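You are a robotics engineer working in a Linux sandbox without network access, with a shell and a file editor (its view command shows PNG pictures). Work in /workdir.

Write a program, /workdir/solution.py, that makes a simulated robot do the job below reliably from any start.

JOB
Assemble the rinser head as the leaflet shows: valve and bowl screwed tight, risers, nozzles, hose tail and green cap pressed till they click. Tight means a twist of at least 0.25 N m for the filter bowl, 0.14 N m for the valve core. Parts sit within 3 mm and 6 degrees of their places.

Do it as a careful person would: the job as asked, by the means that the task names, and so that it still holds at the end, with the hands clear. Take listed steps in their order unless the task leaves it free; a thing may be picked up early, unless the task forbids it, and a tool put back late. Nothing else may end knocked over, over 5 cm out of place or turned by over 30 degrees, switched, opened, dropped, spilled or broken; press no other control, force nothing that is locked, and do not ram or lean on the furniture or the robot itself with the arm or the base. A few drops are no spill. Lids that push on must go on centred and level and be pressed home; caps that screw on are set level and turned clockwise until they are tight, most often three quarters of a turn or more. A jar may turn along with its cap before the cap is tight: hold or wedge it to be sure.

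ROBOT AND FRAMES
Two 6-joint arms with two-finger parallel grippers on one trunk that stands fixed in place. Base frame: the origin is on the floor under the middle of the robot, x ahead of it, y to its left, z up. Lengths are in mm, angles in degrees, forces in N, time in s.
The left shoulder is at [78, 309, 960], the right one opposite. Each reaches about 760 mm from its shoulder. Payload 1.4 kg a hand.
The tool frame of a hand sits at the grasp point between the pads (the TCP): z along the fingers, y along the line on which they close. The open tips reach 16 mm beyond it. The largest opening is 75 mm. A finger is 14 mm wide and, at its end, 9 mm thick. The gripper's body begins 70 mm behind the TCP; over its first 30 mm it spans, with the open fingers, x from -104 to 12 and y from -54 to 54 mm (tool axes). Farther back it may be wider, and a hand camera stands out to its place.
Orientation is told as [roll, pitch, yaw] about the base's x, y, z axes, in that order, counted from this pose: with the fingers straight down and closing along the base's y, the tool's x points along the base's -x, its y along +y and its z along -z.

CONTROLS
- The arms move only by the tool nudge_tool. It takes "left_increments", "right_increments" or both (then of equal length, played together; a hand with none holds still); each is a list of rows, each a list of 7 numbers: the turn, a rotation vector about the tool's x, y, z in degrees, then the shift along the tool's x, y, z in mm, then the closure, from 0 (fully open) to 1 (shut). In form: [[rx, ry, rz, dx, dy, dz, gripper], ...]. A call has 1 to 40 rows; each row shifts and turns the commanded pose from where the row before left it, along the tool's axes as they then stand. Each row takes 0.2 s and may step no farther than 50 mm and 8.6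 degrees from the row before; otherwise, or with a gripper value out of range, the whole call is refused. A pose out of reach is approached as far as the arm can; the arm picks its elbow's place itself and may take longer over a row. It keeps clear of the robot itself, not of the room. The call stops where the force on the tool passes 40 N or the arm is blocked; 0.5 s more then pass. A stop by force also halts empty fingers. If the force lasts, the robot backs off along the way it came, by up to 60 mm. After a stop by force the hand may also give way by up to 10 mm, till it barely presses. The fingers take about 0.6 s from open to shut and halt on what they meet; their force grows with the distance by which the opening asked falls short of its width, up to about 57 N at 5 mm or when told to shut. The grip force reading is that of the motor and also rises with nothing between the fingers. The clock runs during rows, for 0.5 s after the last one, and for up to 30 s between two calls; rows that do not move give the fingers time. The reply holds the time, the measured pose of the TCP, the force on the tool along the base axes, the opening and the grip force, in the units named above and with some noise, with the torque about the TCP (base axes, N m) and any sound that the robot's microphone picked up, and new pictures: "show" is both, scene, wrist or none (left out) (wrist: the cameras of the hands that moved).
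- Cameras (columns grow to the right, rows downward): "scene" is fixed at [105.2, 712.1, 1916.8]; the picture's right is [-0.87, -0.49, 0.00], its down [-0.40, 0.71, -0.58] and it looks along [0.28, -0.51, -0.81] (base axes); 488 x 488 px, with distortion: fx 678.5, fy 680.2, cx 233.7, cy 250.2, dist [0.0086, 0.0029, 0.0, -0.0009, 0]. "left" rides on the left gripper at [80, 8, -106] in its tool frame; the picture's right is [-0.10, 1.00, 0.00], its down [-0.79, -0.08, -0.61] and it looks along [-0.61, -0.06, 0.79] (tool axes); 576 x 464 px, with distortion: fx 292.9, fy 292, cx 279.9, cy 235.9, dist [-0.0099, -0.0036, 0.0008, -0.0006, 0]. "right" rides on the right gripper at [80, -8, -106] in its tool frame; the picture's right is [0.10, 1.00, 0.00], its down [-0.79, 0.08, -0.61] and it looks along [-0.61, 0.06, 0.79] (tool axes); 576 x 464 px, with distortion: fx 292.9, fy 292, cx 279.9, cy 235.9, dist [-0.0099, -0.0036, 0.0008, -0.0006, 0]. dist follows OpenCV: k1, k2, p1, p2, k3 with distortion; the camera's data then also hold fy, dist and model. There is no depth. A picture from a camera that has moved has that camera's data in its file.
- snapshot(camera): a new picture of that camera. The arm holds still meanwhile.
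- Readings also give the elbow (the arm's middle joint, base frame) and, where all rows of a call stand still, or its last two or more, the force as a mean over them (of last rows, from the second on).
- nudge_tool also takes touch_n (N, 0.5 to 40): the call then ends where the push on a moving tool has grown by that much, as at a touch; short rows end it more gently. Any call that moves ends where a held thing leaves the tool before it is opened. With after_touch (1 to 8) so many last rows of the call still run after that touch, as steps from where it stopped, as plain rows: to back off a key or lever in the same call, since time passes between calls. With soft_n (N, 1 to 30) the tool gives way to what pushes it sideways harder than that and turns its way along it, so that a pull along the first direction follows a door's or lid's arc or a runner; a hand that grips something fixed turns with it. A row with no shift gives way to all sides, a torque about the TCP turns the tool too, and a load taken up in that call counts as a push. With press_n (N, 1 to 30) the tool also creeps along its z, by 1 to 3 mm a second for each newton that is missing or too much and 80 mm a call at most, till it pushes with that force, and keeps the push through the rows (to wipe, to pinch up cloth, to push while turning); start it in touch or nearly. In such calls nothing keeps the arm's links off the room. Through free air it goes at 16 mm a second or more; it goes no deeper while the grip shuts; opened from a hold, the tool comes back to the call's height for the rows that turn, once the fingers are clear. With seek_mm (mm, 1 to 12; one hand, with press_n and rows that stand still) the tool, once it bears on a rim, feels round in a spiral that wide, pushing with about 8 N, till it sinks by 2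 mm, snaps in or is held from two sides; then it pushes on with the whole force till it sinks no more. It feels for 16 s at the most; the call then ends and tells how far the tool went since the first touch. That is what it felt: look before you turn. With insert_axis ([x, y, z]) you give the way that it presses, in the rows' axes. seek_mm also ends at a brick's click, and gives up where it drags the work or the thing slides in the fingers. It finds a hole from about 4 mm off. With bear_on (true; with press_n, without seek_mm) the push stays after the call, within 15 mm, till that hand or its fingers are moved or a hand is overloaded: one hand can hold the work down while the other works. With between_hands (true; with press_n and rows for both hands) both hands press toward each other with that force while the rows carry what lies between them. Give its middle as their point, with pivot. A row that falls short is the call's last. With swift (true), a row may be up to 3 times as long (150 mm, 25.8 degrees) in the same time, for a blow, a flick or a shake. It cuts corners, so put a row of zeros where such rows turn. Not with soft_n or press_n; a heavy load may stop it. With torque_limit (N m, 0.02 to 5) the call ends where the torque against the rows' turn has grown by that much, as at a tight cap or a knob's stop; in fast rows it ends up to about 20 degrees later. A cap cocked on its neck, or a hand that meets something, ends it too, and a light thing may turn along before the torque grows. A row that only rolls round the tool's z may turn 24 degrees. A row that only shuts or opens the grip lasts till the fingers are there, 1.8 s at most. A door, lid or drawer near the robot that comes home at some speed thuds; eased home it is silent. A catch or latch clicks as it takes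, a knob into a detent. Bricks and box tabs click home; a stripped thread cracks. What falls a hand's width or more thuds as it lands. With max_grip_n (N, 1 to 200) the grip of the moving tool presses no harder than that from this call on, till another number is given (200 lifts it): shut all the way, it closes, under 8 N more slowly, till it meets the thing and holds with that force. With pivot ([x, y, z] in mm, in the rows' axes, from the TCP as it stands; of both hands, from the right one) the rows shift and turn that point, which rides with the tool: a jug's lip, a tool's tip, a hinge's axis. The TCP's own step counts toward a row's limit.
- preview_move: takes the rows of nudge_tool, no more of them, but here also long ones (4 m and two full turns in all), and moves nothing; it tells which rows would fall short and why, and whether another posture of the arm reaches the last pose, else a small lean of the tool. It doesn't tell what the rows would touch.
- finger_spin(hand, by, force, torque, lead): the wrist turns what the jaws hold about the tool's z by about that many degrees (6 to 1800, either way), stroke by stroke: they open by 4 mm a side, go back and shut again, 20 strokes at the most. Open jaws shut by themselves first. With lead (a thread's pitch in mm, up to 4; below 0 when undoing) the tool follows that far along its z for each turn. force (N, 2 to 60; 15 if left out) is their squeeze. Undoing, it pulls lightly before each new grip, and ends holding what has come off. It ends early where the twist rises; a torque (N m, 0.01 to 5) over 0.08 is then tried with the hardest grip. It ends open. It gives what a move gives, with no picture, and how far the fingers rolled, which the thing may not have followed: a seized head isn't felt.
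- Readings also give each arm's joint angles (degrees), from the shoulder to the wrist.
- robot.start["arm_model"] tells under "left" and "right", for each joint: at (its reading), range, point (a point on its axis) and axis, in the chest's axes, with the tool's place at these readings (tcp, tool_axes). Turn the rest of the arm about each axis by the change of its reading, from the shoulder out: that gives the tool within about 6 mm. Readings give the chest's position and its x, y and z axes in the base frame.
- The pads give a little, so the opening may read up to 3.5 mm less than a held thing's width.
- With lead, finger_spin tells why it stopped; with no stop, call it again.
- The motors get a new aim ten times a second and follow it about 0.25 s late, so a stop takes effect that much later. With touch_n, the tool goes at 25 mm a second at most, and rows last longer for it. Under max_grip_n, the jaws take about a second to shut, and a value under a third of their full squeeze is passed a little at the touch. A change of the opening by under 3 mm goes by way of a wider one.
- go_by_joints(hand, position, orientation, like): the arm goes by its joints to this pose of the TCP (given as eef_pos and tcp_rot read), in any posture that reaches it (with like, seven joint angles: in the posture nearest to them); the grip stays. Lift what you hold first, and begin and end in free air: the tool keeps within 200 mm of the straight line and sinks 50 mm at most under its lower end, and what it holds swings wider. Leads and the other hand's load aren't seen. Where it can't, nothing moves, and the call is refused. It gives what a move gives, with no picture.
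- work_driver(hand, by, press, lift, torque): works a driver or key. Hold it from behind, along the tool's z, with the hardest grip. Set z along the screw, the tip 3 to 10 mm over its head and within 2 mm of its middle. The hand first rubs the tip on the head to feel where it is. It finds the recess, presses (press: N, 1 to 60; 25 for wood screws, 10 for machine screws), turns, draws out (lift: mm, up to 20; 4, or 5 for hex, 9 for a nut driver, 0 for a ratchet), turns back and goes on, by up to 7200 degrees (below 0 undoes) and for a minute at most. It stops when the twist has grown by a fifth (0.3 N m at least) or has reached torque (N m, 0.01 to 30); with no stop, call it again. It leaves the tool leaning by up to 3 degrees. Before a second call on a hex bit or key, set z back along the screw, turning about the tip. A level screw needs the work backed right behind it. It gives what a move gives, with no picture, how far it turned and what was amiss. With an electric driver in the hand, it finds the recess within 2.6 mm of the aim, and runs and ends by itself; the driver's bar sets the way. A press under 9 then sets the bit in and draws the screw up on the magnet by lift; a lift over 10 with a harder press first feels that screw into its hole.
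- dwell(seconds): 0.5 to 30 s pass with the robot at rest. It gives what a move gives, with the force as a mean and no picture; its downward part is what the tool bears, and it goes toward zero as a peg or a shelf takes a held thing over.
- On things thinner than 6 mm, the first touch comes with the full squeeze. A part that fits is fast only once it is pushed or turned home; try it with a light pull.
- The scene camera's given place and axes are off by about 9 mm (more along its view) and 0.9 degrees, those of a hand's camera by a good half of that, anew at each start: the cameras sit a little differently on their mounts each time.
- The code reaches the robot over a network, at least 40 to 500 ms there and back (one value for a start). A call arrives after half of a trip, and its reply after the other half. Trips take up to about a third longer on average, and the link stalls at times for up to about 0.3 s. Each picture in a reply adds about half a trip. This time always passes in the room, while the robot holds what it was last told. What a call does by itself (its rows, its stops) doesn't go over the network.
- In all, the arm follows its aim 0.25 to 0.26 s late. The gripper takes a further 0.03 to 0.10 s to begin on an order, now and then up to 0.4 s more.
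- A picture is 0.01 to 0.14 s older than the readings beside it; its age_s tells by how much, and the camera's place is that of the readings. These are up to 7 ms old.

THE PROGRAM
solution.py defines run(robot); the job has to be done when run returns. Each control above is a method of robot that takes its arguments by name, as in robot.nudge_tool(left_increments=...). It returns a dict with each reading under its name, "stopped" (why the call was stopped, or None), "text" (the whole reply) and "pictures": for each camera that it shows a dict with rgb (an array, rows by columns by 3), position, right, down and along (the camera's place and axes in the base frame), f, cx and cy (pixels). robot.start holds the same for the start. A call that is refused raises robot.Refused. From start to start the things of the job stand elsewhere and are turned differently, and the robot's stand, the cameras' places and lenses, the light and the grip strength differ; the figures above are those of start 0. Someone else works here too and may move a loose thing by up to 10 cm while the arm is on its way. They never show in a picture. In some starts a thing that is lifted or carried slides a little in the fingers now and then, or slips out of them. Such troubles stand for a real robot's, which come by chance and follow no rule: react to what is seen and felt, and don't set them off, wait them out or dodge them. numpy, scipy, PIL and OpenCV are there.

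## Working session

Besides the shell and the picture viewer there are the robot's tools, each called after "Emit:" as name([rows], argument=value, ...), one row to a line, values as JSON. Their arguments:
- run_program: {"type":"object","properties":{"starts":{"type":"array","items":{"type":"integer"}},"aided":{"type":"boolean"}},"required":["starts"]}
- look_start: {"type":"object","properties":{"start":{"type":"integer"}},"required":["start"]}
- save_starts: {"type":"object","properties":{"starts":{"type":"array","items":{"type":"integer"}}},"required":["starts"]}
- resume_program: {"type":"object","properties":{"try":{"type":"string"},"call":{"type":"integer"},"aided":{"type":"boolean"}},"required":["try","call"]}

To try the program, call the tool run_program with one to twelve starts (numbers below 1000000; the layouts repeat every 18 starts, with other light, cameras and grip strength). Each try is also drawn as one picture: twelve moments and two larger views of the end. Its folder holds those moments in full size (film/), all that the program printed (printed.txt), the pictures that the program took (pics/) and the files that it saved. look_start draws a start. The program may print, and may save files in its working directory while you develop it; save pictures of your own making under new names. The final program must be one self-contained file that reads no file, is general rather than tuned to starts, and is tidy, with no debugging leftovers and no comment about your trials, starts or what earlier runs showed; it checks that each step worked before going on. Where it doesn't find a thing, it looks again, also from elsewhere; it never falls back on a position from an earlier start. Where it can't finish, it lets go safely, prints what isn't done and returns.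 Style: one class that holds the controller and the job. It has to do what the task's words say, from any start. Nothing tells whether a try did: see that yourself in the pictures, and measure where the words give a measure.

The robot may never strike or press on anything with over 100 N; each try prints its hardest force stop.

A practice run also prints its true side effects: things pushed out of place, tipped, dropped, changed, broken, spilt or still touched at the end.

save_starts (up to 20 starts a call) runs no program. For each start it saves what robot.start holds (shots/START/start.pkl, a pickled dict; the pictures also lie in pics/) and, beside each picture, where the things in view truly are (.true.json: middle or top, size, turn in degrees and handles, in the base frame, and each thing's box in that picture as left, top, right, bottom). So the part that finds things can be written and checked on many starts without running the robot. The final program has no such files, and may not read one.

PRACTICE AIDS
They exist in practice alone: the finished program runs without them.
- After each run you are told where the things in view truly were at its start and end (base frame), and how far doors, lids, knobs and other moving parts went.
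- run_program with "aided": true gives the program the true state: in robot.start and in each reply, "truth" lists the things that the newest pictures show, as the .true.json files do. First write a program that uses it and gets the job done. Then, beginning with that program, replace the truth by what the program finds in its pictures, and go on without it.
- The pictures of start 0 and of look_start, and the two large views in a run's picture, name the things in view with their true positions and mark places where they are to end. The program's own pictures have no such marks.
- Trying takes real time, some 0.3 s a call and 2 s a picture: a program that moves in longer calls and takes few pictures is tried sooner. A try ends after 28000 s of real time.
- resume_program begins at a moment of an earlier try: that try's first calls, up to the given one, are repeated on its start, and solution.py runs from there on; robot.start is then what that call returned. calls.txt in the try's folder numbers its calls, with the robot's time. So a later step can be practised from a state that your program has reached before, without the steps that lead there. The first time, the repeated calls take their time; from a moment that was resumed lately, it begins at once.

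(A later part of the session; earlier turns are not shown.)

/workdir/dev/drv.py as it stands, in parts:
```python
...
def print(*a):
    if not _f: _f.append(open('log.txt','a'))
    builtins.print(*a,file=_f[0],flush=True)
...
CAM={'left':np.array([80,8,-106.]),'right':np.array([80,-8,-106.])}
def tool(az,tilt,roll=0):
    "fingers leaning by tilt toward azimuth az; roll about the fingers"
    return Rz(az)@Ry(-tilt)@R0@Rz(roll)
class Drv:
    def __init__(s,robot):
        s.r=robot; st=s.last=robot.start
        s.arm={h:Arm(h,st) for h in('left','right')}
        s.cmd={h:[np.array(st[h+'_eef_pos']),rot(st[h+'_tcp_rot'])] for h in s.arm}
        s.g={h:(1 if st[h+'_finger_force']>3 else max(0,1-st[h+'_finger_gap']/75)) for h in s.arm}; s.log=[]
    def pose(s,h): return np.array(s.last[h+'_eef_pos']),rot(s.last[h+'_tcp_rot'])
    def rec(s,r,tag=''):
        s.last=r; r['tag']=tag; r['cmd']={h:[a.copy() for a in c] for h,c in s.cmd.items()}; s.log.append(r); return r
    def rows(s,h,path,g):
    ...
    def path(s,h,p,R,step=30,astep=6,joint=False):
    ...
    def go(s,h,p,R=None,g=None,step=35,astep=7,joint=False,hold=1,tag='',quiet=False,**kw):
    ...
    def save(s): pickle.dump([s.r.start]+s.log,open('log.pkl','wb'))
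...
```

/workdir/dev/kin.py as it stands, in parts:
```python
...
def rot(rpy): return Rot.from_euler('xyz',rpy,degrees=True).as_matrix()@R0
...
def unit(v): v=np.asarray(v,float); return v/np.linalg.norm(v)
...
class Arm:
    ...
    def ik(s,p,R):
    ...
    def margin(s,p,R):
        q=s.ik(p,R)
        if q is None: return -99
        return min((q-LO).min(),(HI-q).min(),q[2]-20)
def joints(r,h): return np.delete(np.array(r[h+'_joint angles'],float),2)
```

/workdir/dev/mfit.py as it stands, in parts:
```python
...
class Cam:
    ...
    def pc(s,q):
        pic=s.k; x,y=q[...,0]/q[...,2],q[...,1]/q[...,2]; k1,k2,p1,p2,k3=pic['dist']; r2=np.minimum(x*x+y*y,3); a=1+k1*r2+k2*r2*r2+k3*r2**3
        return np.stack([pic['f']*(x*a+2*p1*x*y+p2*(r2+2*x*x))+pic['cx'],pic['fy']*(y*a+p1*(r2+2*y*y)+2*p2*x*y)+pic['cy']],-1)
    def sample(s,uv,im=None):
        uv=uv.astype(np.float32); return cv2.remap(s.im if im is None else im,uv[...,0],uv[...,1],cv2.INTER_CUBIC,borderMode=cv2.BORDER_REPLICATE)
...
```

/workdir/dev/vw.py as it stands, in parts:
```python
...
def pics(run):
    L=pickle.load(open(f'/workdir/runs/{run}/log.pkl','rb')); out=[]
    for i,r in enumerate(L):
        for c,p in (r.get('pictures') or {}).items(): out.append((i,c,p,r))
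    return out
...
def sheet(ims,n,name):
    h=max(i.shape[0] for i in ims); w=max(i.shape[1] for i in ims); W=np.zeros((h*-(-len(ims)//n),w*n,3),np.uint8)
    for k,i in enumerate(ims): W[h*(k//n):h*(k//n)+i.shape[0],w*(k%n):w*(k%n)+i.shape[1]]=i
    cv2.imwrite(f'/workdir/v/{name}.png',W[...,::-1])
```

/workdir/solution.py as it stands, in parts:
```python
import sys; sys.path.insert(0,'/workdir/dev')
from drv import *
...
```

View /workdir/v/a.png

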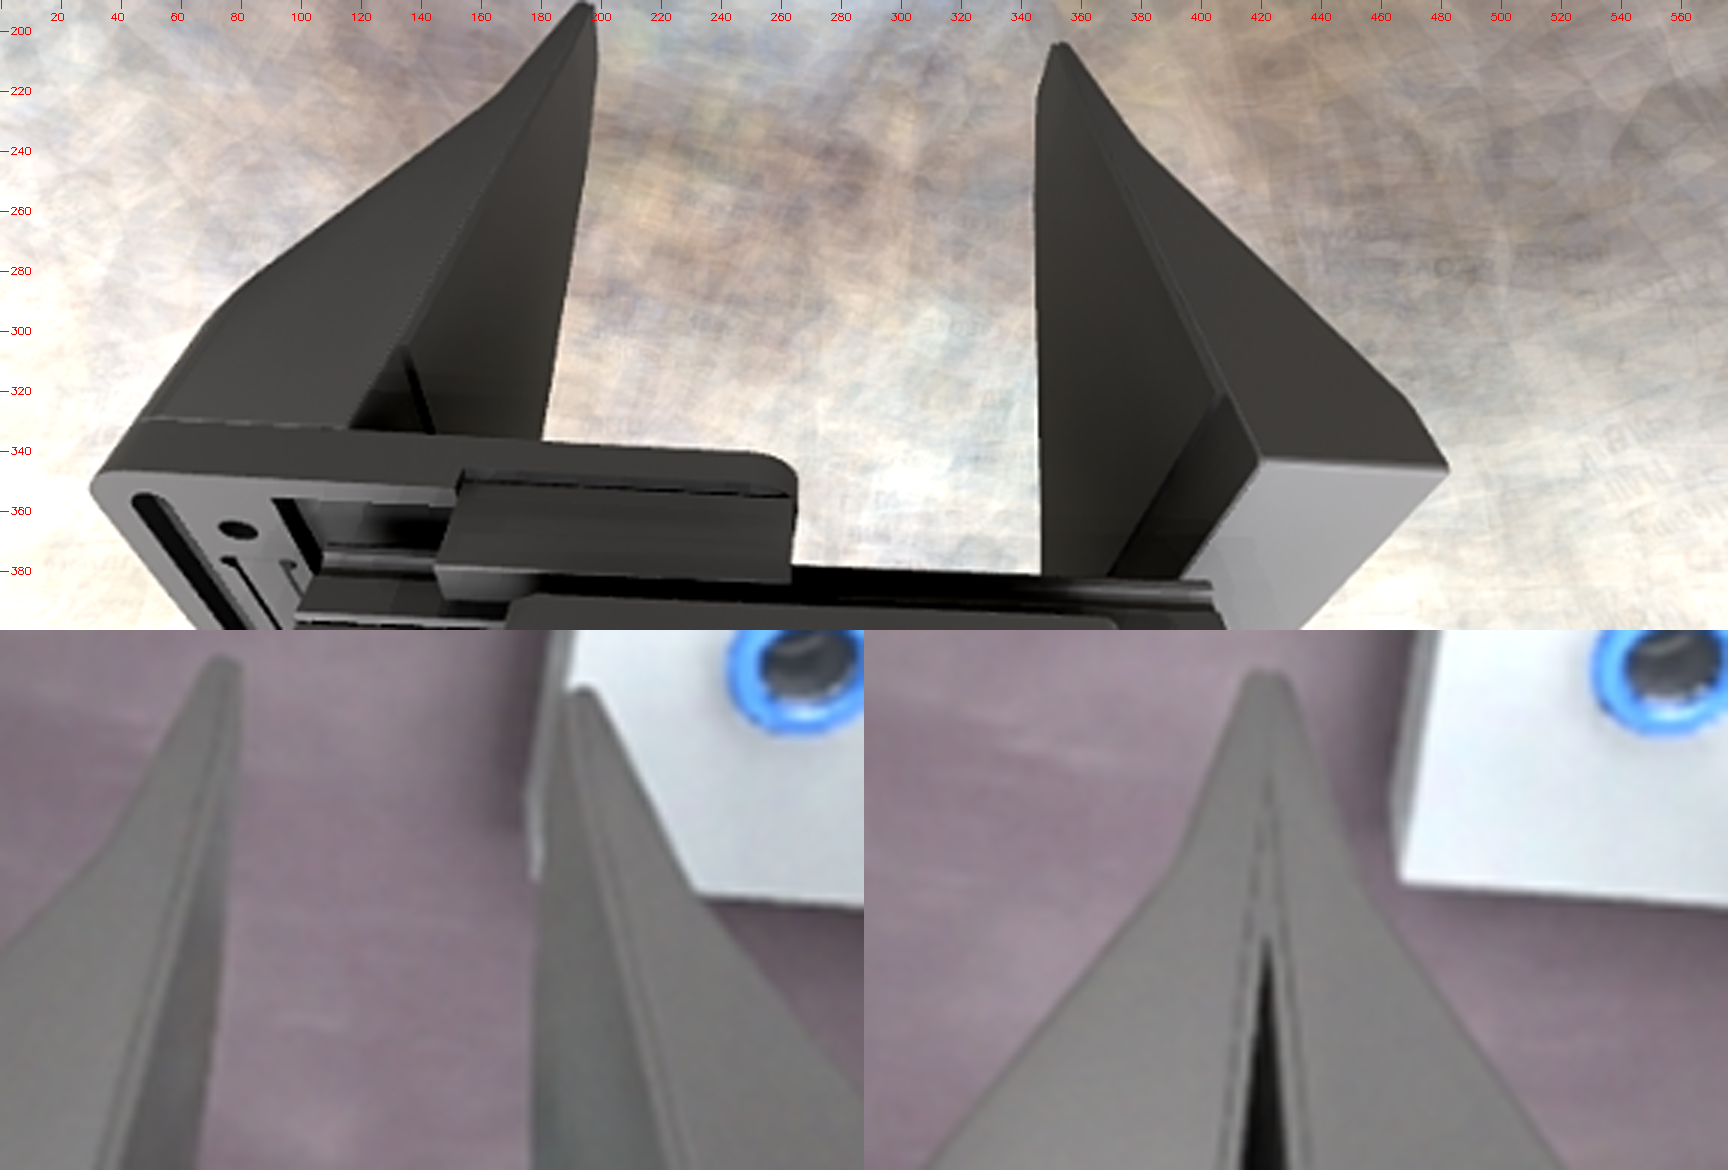

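```bash
cd /workdir; cat > /tmp/a.py <<'E'
import sys; sys.path.insert(0,'/workdir/dev')
from mfit import *
from scipy.sparse import lil_matrix
np.set_printoptions(precision=2,suppress=True,linewidth=200)
V=[]  # cam, key, gap, nominal mount
def add(r,h,key,rgb=None):
    p=dict(r['pictures'][h]); 
    if rgb is not None: p['rgb']=rgb
    cam=Cam(p); Rt=rot(r[h+'_tcp_rot']); V.append([cam,key,r[h+'_finger_gap'],Rt.T@cam.R,Rt.T@(cam.p-r[h+'_eef_pos'])])
for s in range(18):
    st=pickle.load(open(f'/workdir/shots/{s}/start.pkl','rb'))
    for h in('left','right'): add(st,h,(s,h))
for s in(3,6,11):
    P=pics(f'005_start{s}')
    for i,c,p,r in P:
        if r.get('tag')=='grip' or r.get('tag')=='man' and i%5==0: add(r,'right',(s,'right'))
for h in('left','right'):
    print(h,np.mean([v[4] for v in V if v[1][1]==h],0),np.round(np.mean([v[3] for v in V if v[1][1]==h],0).T,4).tolist())
keys=sorted({v[1] for v in V}); M={k:np.zeros(6) for k in keys}
# outer near edge and inner far edge
O=np.array([[1.5,2,16],[6,5,-4],[20,20,-41],[24,22,-52.]]); I=np.array([[-1.5,0,16],[-6,0,5],[-15,0,-12],[-30,0,-50.]])
f=np.linspace(.12,.88,7)[:,None]
def pts(O,I,g):
    X=[];T=[];N=[]
    for sg in(1,-1):
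        for A,side in((O,1),(I,-1)):
            B=(A+[0,g/2,0])*[1,sg,1]
            for a,b in zip(B,B[1:]): X.append(a+(b-a)*f); T.append(np.tile(b-a,(7,1))); N.append(np.tile([0,sg*side,0],(7,1)))
        a=(O[0]*[1,.5,1]+[0,g/2,0])*[1,sg,1]; X.append([a,a]); T.append([[0,1,0]]*2); N.append([[0,0,1]]*2)
    return np.vstack(X),np.vstack(T),np.vstack(N)
def pr(v,X,m): return v[0].pc((X-v[4]-m[:3])@(rv(m[3:])@v[3]))
def meas(v,O,I,m,L):
    X,T,N=pts(O,I,v[2]); uv=pr(v,X,m); t=pr(v,X+T*.01,m)-uv; t/=np.linalg.norm(t,axis=1)[:,None]; n=np.c_[-t[:,1],t[:,0]]; n*=np.sign(((pr(v,X+N*.1,m)-uv)*n).sum(1))[:,None]
    s=np.arange(-L-1,L+1.01,.5); S=v[0].sample(uv[:,None]+s[None,:,None]*n[:,None]).mean(-1); S=np.sqrt(np.maximum(S,0))
    G=S[:,2:]-S[:,:-2]; ss=s[1:-1]; j=np.clip(G.argmax(1),1,G.shape[1]-2); i=np.arange(len(j)); a,mm,c=G[i,j-1],G[i,j],G[i,j+1]
    d=ss[j]+.5*np.clip(.5*(a-c)/np.minimum(a-2*mm+c,-1e-3),-1,1)
    ok=(mm>.4)&(uv[:,1]<330)&((v[2]>20)|(N[:,1]*X[:,1]>=0)&(X[:,0]>0))
    return ok,uv+d[:,None]*n,n
def res(v,O,I,m,z): return ((pr(v,pts(O,I,v[2])[0],m)-z[1])*z[2]).sum(1)*z[0]
for it,L in enumerate([14,14,10,10,7,5,4,3,2,2,2,1.5,1.5]):
    n=24+6*len(keys); H=np.zeros((n,n)); g=np.zeros(n); E=[]
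    for v in V:
        m=M[v[1]]; z=meas(v,O,I,m,L); r=res(v,O,I,m,z); E+=list(np.abs(r[z[0]]))
        J=[(res(v,O+e[:12].reshape(4,3),I+e[12:24].reshape(4,3),m+e[24:],z)-r)/.01 for e in np.eye(30)*.01]
        w=1/(1+(r/(L/4))**2)/.5**2; J=np.array(J).T; k=24+6*keys.index(v[1]); ix=np.r_[0:24,k:k+6]
        H[np.ix_(ix,ix)]+=J.T@(J*w[:,None]); g[ix]+=J.T@(w*r)
    for j,k in enumerate(keys):
        ix=np.arange(24+6*j,30+6*j); w=1/np.array([3,3,3,.3,.3,.3])**2; H[ix,ix]+=w; g[ix]+=w*M[k]
    H[np.arange(24),np.arange(24)]+=.3
    dx=-np.linalg.solve(H,g); O=O+dx[:12].reshape(4,3); I=I+dx[12:24].reshape(4,3)
    for j,k in enumerate(keys): M[k]=M[k]+dx[24+6*j:30+6*j]
    if it%4==0: print(L,len(E),np.median(E).round(2),np.mean(np.array(E)<.5).round(2))
print(O.round(2).tolist(),I.round(2).tolist()); A=np.array(list(M.values())); print(A.mean(0),A.std(0),np.abs(A).max(0))
for s in(3,6,11): print(s,M[s,'right'])
ims=[]
for v in V[4:6]+V[36:42:2]+V[10:11]:
    im=cv2.resize(np.clip(v[0].im*1.5,0,255).astype(np.uint8)[180:350,40:540],None,fx=1.6,fy=1.6)
    for u in pr(v,pts(O,I,v[2])[0],M[v[1]]): cv2.circle(im,tuple(np.round((u-[40,180]+.5)*1.6-.5).astype(int)),1,(255,0,0),-1)
    ims.append(im)
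sheet(ims,2,'a')
E
time python3 /tmp/a.py
```

```text
left [  79.43    7.69 -106.71] [[-0.0968, 0.9953, -0.0001], [-0.7869, -0.0766, -0.6122], [-0.6094, -0.0592, 0.7907]]
right [  79.44   -7.78 -106.24] [[0.0986, 0.9951, -0.0004], [-0.7868, 0.0777, -0.6122], [-0.6092, 0.0606, 0.7907]]
14 4472 6.48 0.04
7 4284 1.06 0.27
2 3662 0.57 0.46
1.5 3550 0.44 0.54
[[6.34, 2.45, 13.05], [6.87, 8.1, -18.78], [28.25, 7.98, -47.55], [31.64, 9.13, -55.22]] [[1.75, -0.08, 14.02], [-4.94, -0.08, 13.77], [-17.16, -0.15, -0.41], [-52.43, 2.25, -39.63]]
[-0.06  0.55 -0.04  0.03 -0.    0.03] [3.84 2.62 5.41 0.33 0.58 0.31] [11.42  6.47 14.89  0.99  2.08  1.05]
3 [-3.21  1.65  3.71 -0.13  0.17 -0.41]
6 [ 1.49  1.57 -6.69  0.99  2.08  1.05]
11 [ 2.4   6.47 -1.31  0.74 -1.93  0.9 ]
real	0m16.931s
user	0m13.087s
sys	0m3.986s
```

View /workdir/v/a.png

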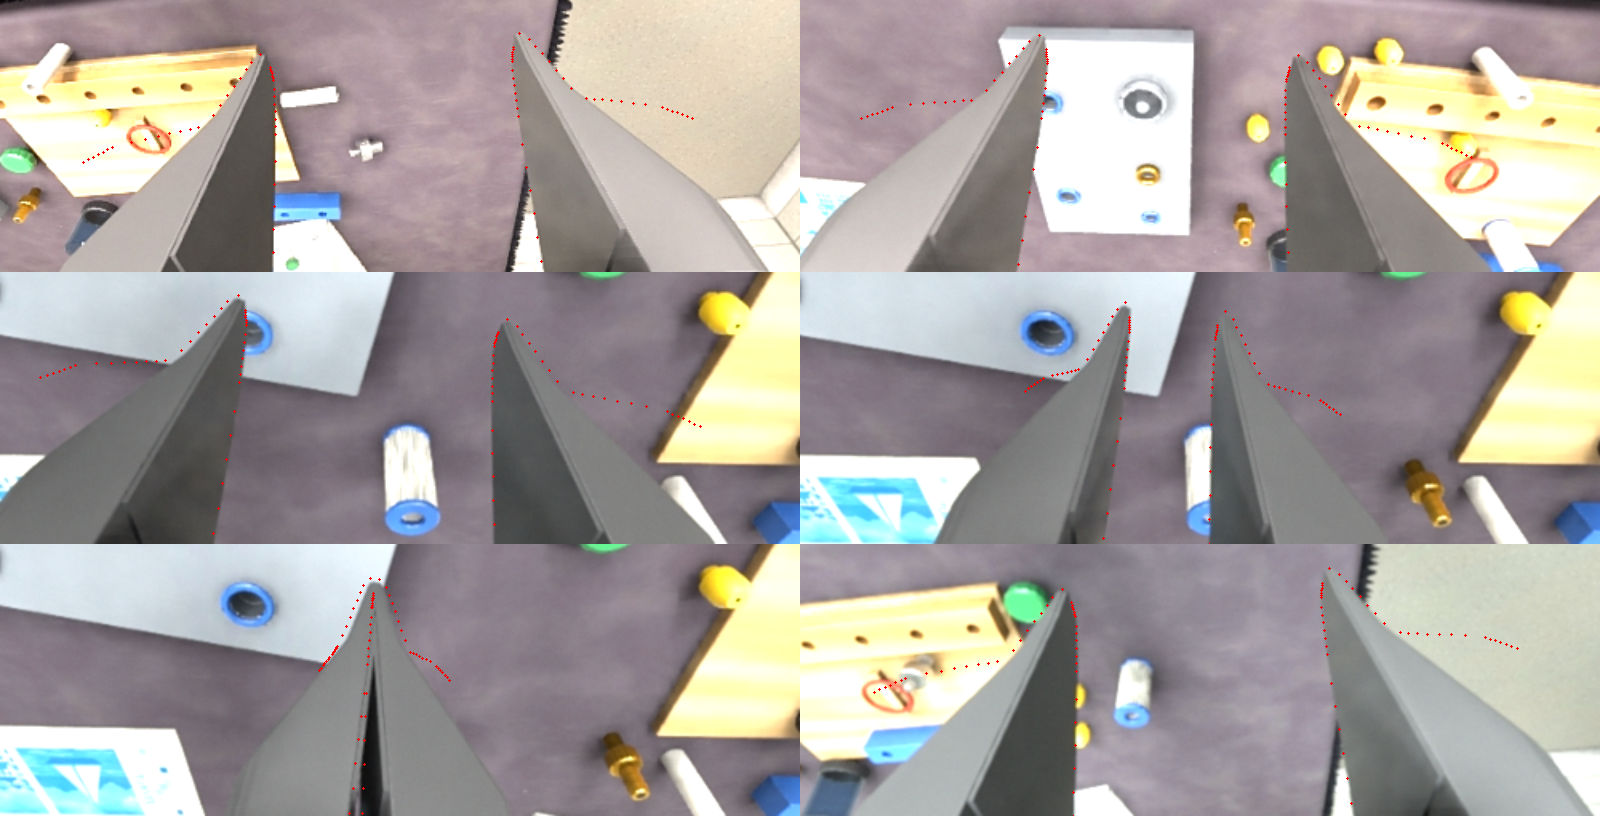

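```bash
cd /workdir; python3 - <<'E'
s=open('/tmp/a.py').read()
a=s.index('# outer near edge'); b=s.index('f=np.linspace')
init='''
v=[v for v in V if v[1]==(11,'right')][0]; m0=np.array([-.5,1.3,-3.5,-.47,-.33,-.12])
def pr(v,X,m): return v[0].pc((X-v[4]-m[:3])@(rv(m[3:])@v[3]))
def tri(l,r,t,cl=None):
    def f(x):
        e=[pr(v,np.array([x[0],-37.5-x[1],x[2]]),m0)-l,pr(v,np.array([x[0],37.5+x[1],x[2]]),m0)-r,[(x[1]-t)*(.01 if cl else 10)]]
        if cl: e+=[pr(v,np.array([x[0],-x[1],x[2]]),m0)-cl[0],pr(v,np.array([x[0],x[1],x[2]]),m0)-cl[1]]
        return np.concatenate(e)
    o=least_squares(f,[0,t,0]); return o.x
O=np.array([tri((191.5,191),(355.5,204.5),1.5,((274.5,196.6),(281.5,197.3))),tri((166,221),(379,238),6,((259,231.3),(292,235))),tri((76,288),(469,323),19),tri((48,329),(482,346),19.5)])
I=np.array([tri((197,191.5),(349.5,204.5),0),tri((198.5,212),(345,221),0),tri((196,240),(344.5,250),0),tri((181,336),(346.5,350),1.5)])
print(O,I)
M[11,'right']=m0
def coarse_mount(k):
    vs=[v for v in V if v[1]==k][:4]; best=np.zeros(3)
    Gs=[]
    for v in vs:
        s=cv2.GaussianBlur(np.sqrt(v[0].im),(0,0),1.2); Gs.append(np.dstack([cv2.Sobel(s.mean(-1),cv2.CV_32F,1,0),cv2.Sobel(s.mean(-1),cv2.CV_32F,0,1)]))
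    for rng,stp in((9,1.5),(1.5,.5)):
        g=np.arange(-rng,rng+.01,stp); D=best+np.stack(np.meshgrid(g,g,g),-1).reshape(-1,3); sc=0
        for v,G in zip(vs,Gs):
            X,T,N=pts(O,I,v[2]); uv=pr(v,X,np.zeros(6)); t=pr(v,X+T*.01,np.zeros(6))-uv; t/=np.linalg.norm(t,axis=1)[:,None]; n=np.c_[-t[:,1],t[:,0]]
            U=v[0].pc((X[None]-v[4]-D[:,None])@v[3]); sc=sc+np.minimum(np.abs((v[0].sample(U,G)*n).sum(-1)),1.5).sum(1)
        best=D[sc.argmax()]
    return np.r_[best,0,0,0]
'''
s=s[:a]+init+s[b:]
s=s.replace("for it,L in enumerate([14,14,10,10,7,5,4,3,2,2,2,1.5,1.5]):","for k in keys: M[k]=coarse_mount(k)\nfor it,L in enumerate([4,4,3,3,3,2,2,2,2,2,1.5,1.5,1.5]):")
s=s.replace("G=S[:,2:]-S[:,:-2]","G=np.abs(S[:,2:]-S[:,:-2])").replace("(mm>.4)","(mm>.25)")
open('/tmp/a.py','w').write(s)
E
time python3 /tmp/a.py; cp /tmp/a.py dev/fingerfit.py
```

```text
left [  79.43    7.69 -106.71] [[-0.0968, 0.9953, -0.0001], [-0.7869, -0.0766, -0.6122], [-0.6094, -0.0592, 0.7907]]
right [  79.44   -7.78 -106.24] [[0.0986, 0.9951, -0.0004], [-0.7868, 0.0777, -0.6122], [-0.6092, 0.0606, 0.7907]]
[[  6.78   1.93  12.3 ]
 [  4.36   7.34 -11.67]
 [ 12.02  18.98 -56.69]
 [ 10.85  19.54 -66.54]] [[  4.7    0.02  15.02]
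 [ -6.02   0.02  14.47]
 [-16.15   0.01   3.69]
 [-46.1    1.51 -32.73]]
4 5183 0.97 0.29
3 5116 0.4 0.56
2 5002 0.32 0.6
1.5 4880 0.27 0.64
[[6.78, 2.54, 13.85], [7.17, 7.08, -13.54], [8.49, 21.64, -52.05], [5.83, 23.69, -66.17]] [[4.71, -0.04, 14.5], [-4.43, -0.06, 14.39], [-16.48, -0.22, 0.11], [-45.61, 1.6, -33.17]]
[ 0.01  0.12 -0.   -0.04 -0.    0.  ] [3.6  3.11 3.88 0.22 0.26 0.22] [11.29  8.25 10.41  0.57  0.68  0.68]
3 [-3.07  1.1   4.04 -0.29  0.27 -0.56]
6 [ 4.84 -1.1  -1.8  -0.1   0.31  0.68]
11 [-0.76  3.43 -3.58 -0.13 -0.07  0.12]
real	0m17.286s
user	0m15.855s
sys	0m1.723s
```

```bash
cd /workdir
cat > /tmp/a.py <<'E'
import sys; sys.path.insert(0,'/workdir/dev')
from vw import *
np.set_printoptions(precision=2,suppress=True,linewidth=200)
for run in ['005_start3','005_start6','005_start11']:
    L=pickle.load(open(f'/workdir/runs/{run}/log.pkl','rb')); a=Arm('right',L[0]); E=[];S=[]
    for r0,r in zip(L,L[1:]):
        if r['tag']!='man': continue
        qc=a.ik(*r['cmd']['right']); q=joints(r,'right'); E.append(q-qc); S.append(qc-joints(r0,'right'))
    E=np.array(E);S=np.array(S)
    print(run)
    for j in range(6): 
        p=E[S[:,j]>3,j]; n=E[S[:,j]<-3,j]; print('  j',j+1,'+: %.2f sd %.2f  -: %.2f sd %.2f'%(p.mean(),p.std(),n.mean(),n.std()))
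E
python3 /tmp/a.py
```

```text
005_start3
  j 1 +: -0.23 sd 0.09  -: 0.27 sd 0.10
  j 2 +: -0.70 sd 0.19  -: 0.69 sd 0.14
  j 3 +: -0.56 sd 0.14  -: 0.69 sd 0.27
  j 4 +: -0.44 sd 0.25  -: 0.44 sd 0.18
  j 5 +: -0.46 sd 0.13  -: 0.38 sd 0.13
  j 6 +: -0.44 sd 0.22  -: 0.31 sd 0.13
005_start6
  j 1 +: -0.20 sd 0.08  -: 0.25 sd 0.14
  j 2 +: -0.65 sd 0.28  -: 0.93 sd 0.20
  j 3 +: -0.46 sd 0.30  -: 0.43 sd 0.49
  j 4 +: -0.19 sd 0.29  -: 0.36 sd 0.24
  j 5 +: -0.48 sd 0.15  -: 0.54 sd 0.15
  j 6 +: -0.38 sd 0.20  -: 0.45 sd 0.17
005_start11
  j 1 +: -0.30 sd 0.12  -: 0.27 sd 0.12
  j 2 +: -0.57 sd 0.29  -: 0.92 sd 0.21
  j 3 +: -0.65 sd 0.32  -: 0.51 sd 0.39
  j 4 +: -0.33 sd 0.26  -: 0.38 sd 0.29
  j 5 +: -0.39 sd 0.09  -: 0.36 sd 0.13
  j 6 +: -0.37 sd 0.12  -: 0.43 sd 0.14
```

```bash
cd /workdir; df -h . | tail -1; python3 - <<'E'
s=open('dev/drv.py').read()
s=s.replace("""s.log.append(r); return r""","""s.log.append(pack(r)); return r""")
s=s.replace("class Drv:","""def pack(r):
    import cv2
    r=dict(r)
    if r.get('pictures'): r['pictures']={c:{**p,'rgb':cv2.imencode('.png',p['rgb'])[1]} for c,p in r['pictures'].items()}
    return r
class Drv:""")
open('dev/drv.py','w').write(s)
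s=open('dev/vw.py').read()
s=s.replace("out.append((i,c,p,r))","""
            if p['rgb'].ndim<3: p['rgb']=cv2.imdecode(p['rgb'],1)
            out.append((i,c,p,r))""")
open('dev/vw.py','w').write(s)
E
cat > /tmp/a.py <<'E'
import sys; sys.path.insert(0,'/workdir/dev')
from mfit import *
from drv import tool
import builtins
st=pickle.load(open('/workdir/shots/0/start.pkl','rb'))
SURVEY=[((330,430,1000),0,0),((500,440,990),10,22),((440,430,960),-80,-10),((430,230,960),-75,-5),((500,200,990),-10,22),((340,170,1000),-10,0),((430,200,960),65,0)]
xs,ys=np.meshgrid(np.arange(720,320,-4),np.arange(560,-560,-4),indexing='ij'); W=np.stack([xs,ys,xs*0+750],-1); cnt=0
for h,sg in(('left',1),('right',-1)):
  a=Arm(h,st); cam=Cam(st['pictures'][h]); Rt=rot(st[h+'_tcp_rot']); Rm=Rt.T@cam.R; pm=Rt.T@(cam.p-st[h+'_eef_pos'])
  for p,az,t in SURVEY:
    p=np.array(p)*[1,sg,1]; R=tool(az*sg,t); builtins.print(h,p,a.ik(p,R))
    q=(W-p-R@pm)@(R@Rm); uv=cam.pc(q); u,v=uv[...,0],uv[...,1]
    cnt=cnt+((q[...,2]>0)&(u>10)&(u<566)&(v>10)&((v<190)|(v<320)&(np.abs(u-280)<60))&(np.linalg.norm(q,axis=-1)<480))
for row in cnt[::8,::4]: builtins.print(''.join(map(str,row)))
E
python3 /tmp/a.py
```

```text
/dev/vda        252G  1.7G   80G   3% /
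left [ 330  430 1000] [-22.5  15.2  82.8  82.   90.  -22.5]
left [500 440 990] [-18.   33.5  58.9  65.7  87.   -7.4]
left [440 430 960] [ -8.5  28.2  76.1  75.9 100.  -88.5]
left [430 230 960] [ 18.2  31.2  70.3  81.2  94.2 -56.7]
left [500 200 990] [12.9 30.4 63.9 63.8 91.1  2.7]
left [ 340  170 1000] [23.  17.9 79.3 82.8 90.  13.1]
left [430 200 960] [ 8.7 27.3 75.2 77.5 90.  73.7]
right [ 330 -430 1000] [-22.5  15.2  82.8  82.   90.  -22.5]
right [ 500 -440  990] [-18.   33.6  58.9  65.7  87.   -7.4]
right [ 440 -430  960] [ -8.5  28.3  76.1  75.9 100.  -88.5]
right [ 430 -230  960] [ 18.2  31.3  70.3  81.2  94.2 -56.7]
right [ 500 -200  990] [13.  30.4 63.8 63.8 91.1  2.7]
right [ 340 -170 1000] [23.1 17.9 79.2 82.8 90.  13. ]
right [ 430 -200  960] [ 8.8 27.3 75.2 77.5 90.  73.7]
1111222222122222232222211112221000000000222211112222122222221222211111
2222222233322233333333211122222111101112222221112333333222223332222221
2222223333323333333333322222222211222222222222123333333333223333332222
2222233333433333333333343322222233223332222223343333333334334333322222
2222223334433444333333443222222333323333222223344333333444334433222222
1222333444434544444334453333344333323333443333454433444445434444333222
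1222334444433344334555554333455555444555554333456555433443334444433222
0111223333444454433333443344555444444544544443344333334454444333322111
0111222244444454444444444333332344444452233333344444444454444432222111
1222223333333445554444444333322222222222223333444444445544333333322222
1222233333333335555555555433222234444442222334555555555533333333222222
1122223333332234444444555431122222222222222134555554444432233333222222
1122223333332333444444444331222222222222222133444444444333233332222221
```

```bash
cd /workdir; cat > solution.py <<'E'
import sys; sys.path.insert(0,'/workdir/dev')
from drv import *
SURVEY=[((330,430,1000),0,0),((500,440,990),10,22),((440,430,960),-80,-10),((430,230,960),-75,-5),((500,170,990),-20,25),((340,150,1000),-15,0),((430,150,960),65,0)]
def run(robot):
    d=Drv(robot); T=robot.start['truth']; rng=np.random.default_rng(int(robot.start['left_eef_pos'][0]*10))
    park=lambda h,**k:d.go(h,[270,470 if h=='left' else -470,1000],tool(0,0),g=0,joint=True,step=48,astep=8.4,**k)
    park('right')
    for h,sg in(('left',1),('right',-1)):
        a=d.arm[h]
        for p,az,t in SURVEY: d.go(h,np.array(p)*[1,sg,1],tool(az*sg,t),joint=True,show='wrist',tag='survey',step=48,astep=8.4)
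        things=sorted([t for t in T if (t['centre'][1]>60)==(h=='left') and 'board' not in t['name']],key=lambda t:-abs(t['centre'][1]))
        for t in things:
            c=np.array(t['centre']); az0=np.degrees(np.arctan2(c[1]-a.b[1],c[0]-a.b[0]))
            for k in range(2):
                for n in range(300):
                    R=tool(az0+rng.uniform(-90,90),rng.uniform(-10,10+n/3) if k else rng.uniform(0,15+n/3))
                    p=c-R@(CAM[h]+unit([-.3 if k else -.45,0,1])*(230 if k else 180))
                    if a.margin(p,R)>3 and p[2]>835 and (p+R@CAM[h])[2]>860 and p[0]<660 and (p+R@[-104,0,-100])[0]<690+(p[2]-740)*.5: break
                else: continue
                d.go(h,p,R,g=rng.choice([0,.45]),joint=True,show='wrist',tag=t['name'],step=48,astep=8.4)
        d.go(h,d.cmd[h][0]+[-40,0,50],joint=True)
        park(h,show='scene',tag='scene')
    d.save()
E
```

```text
(no output)
```

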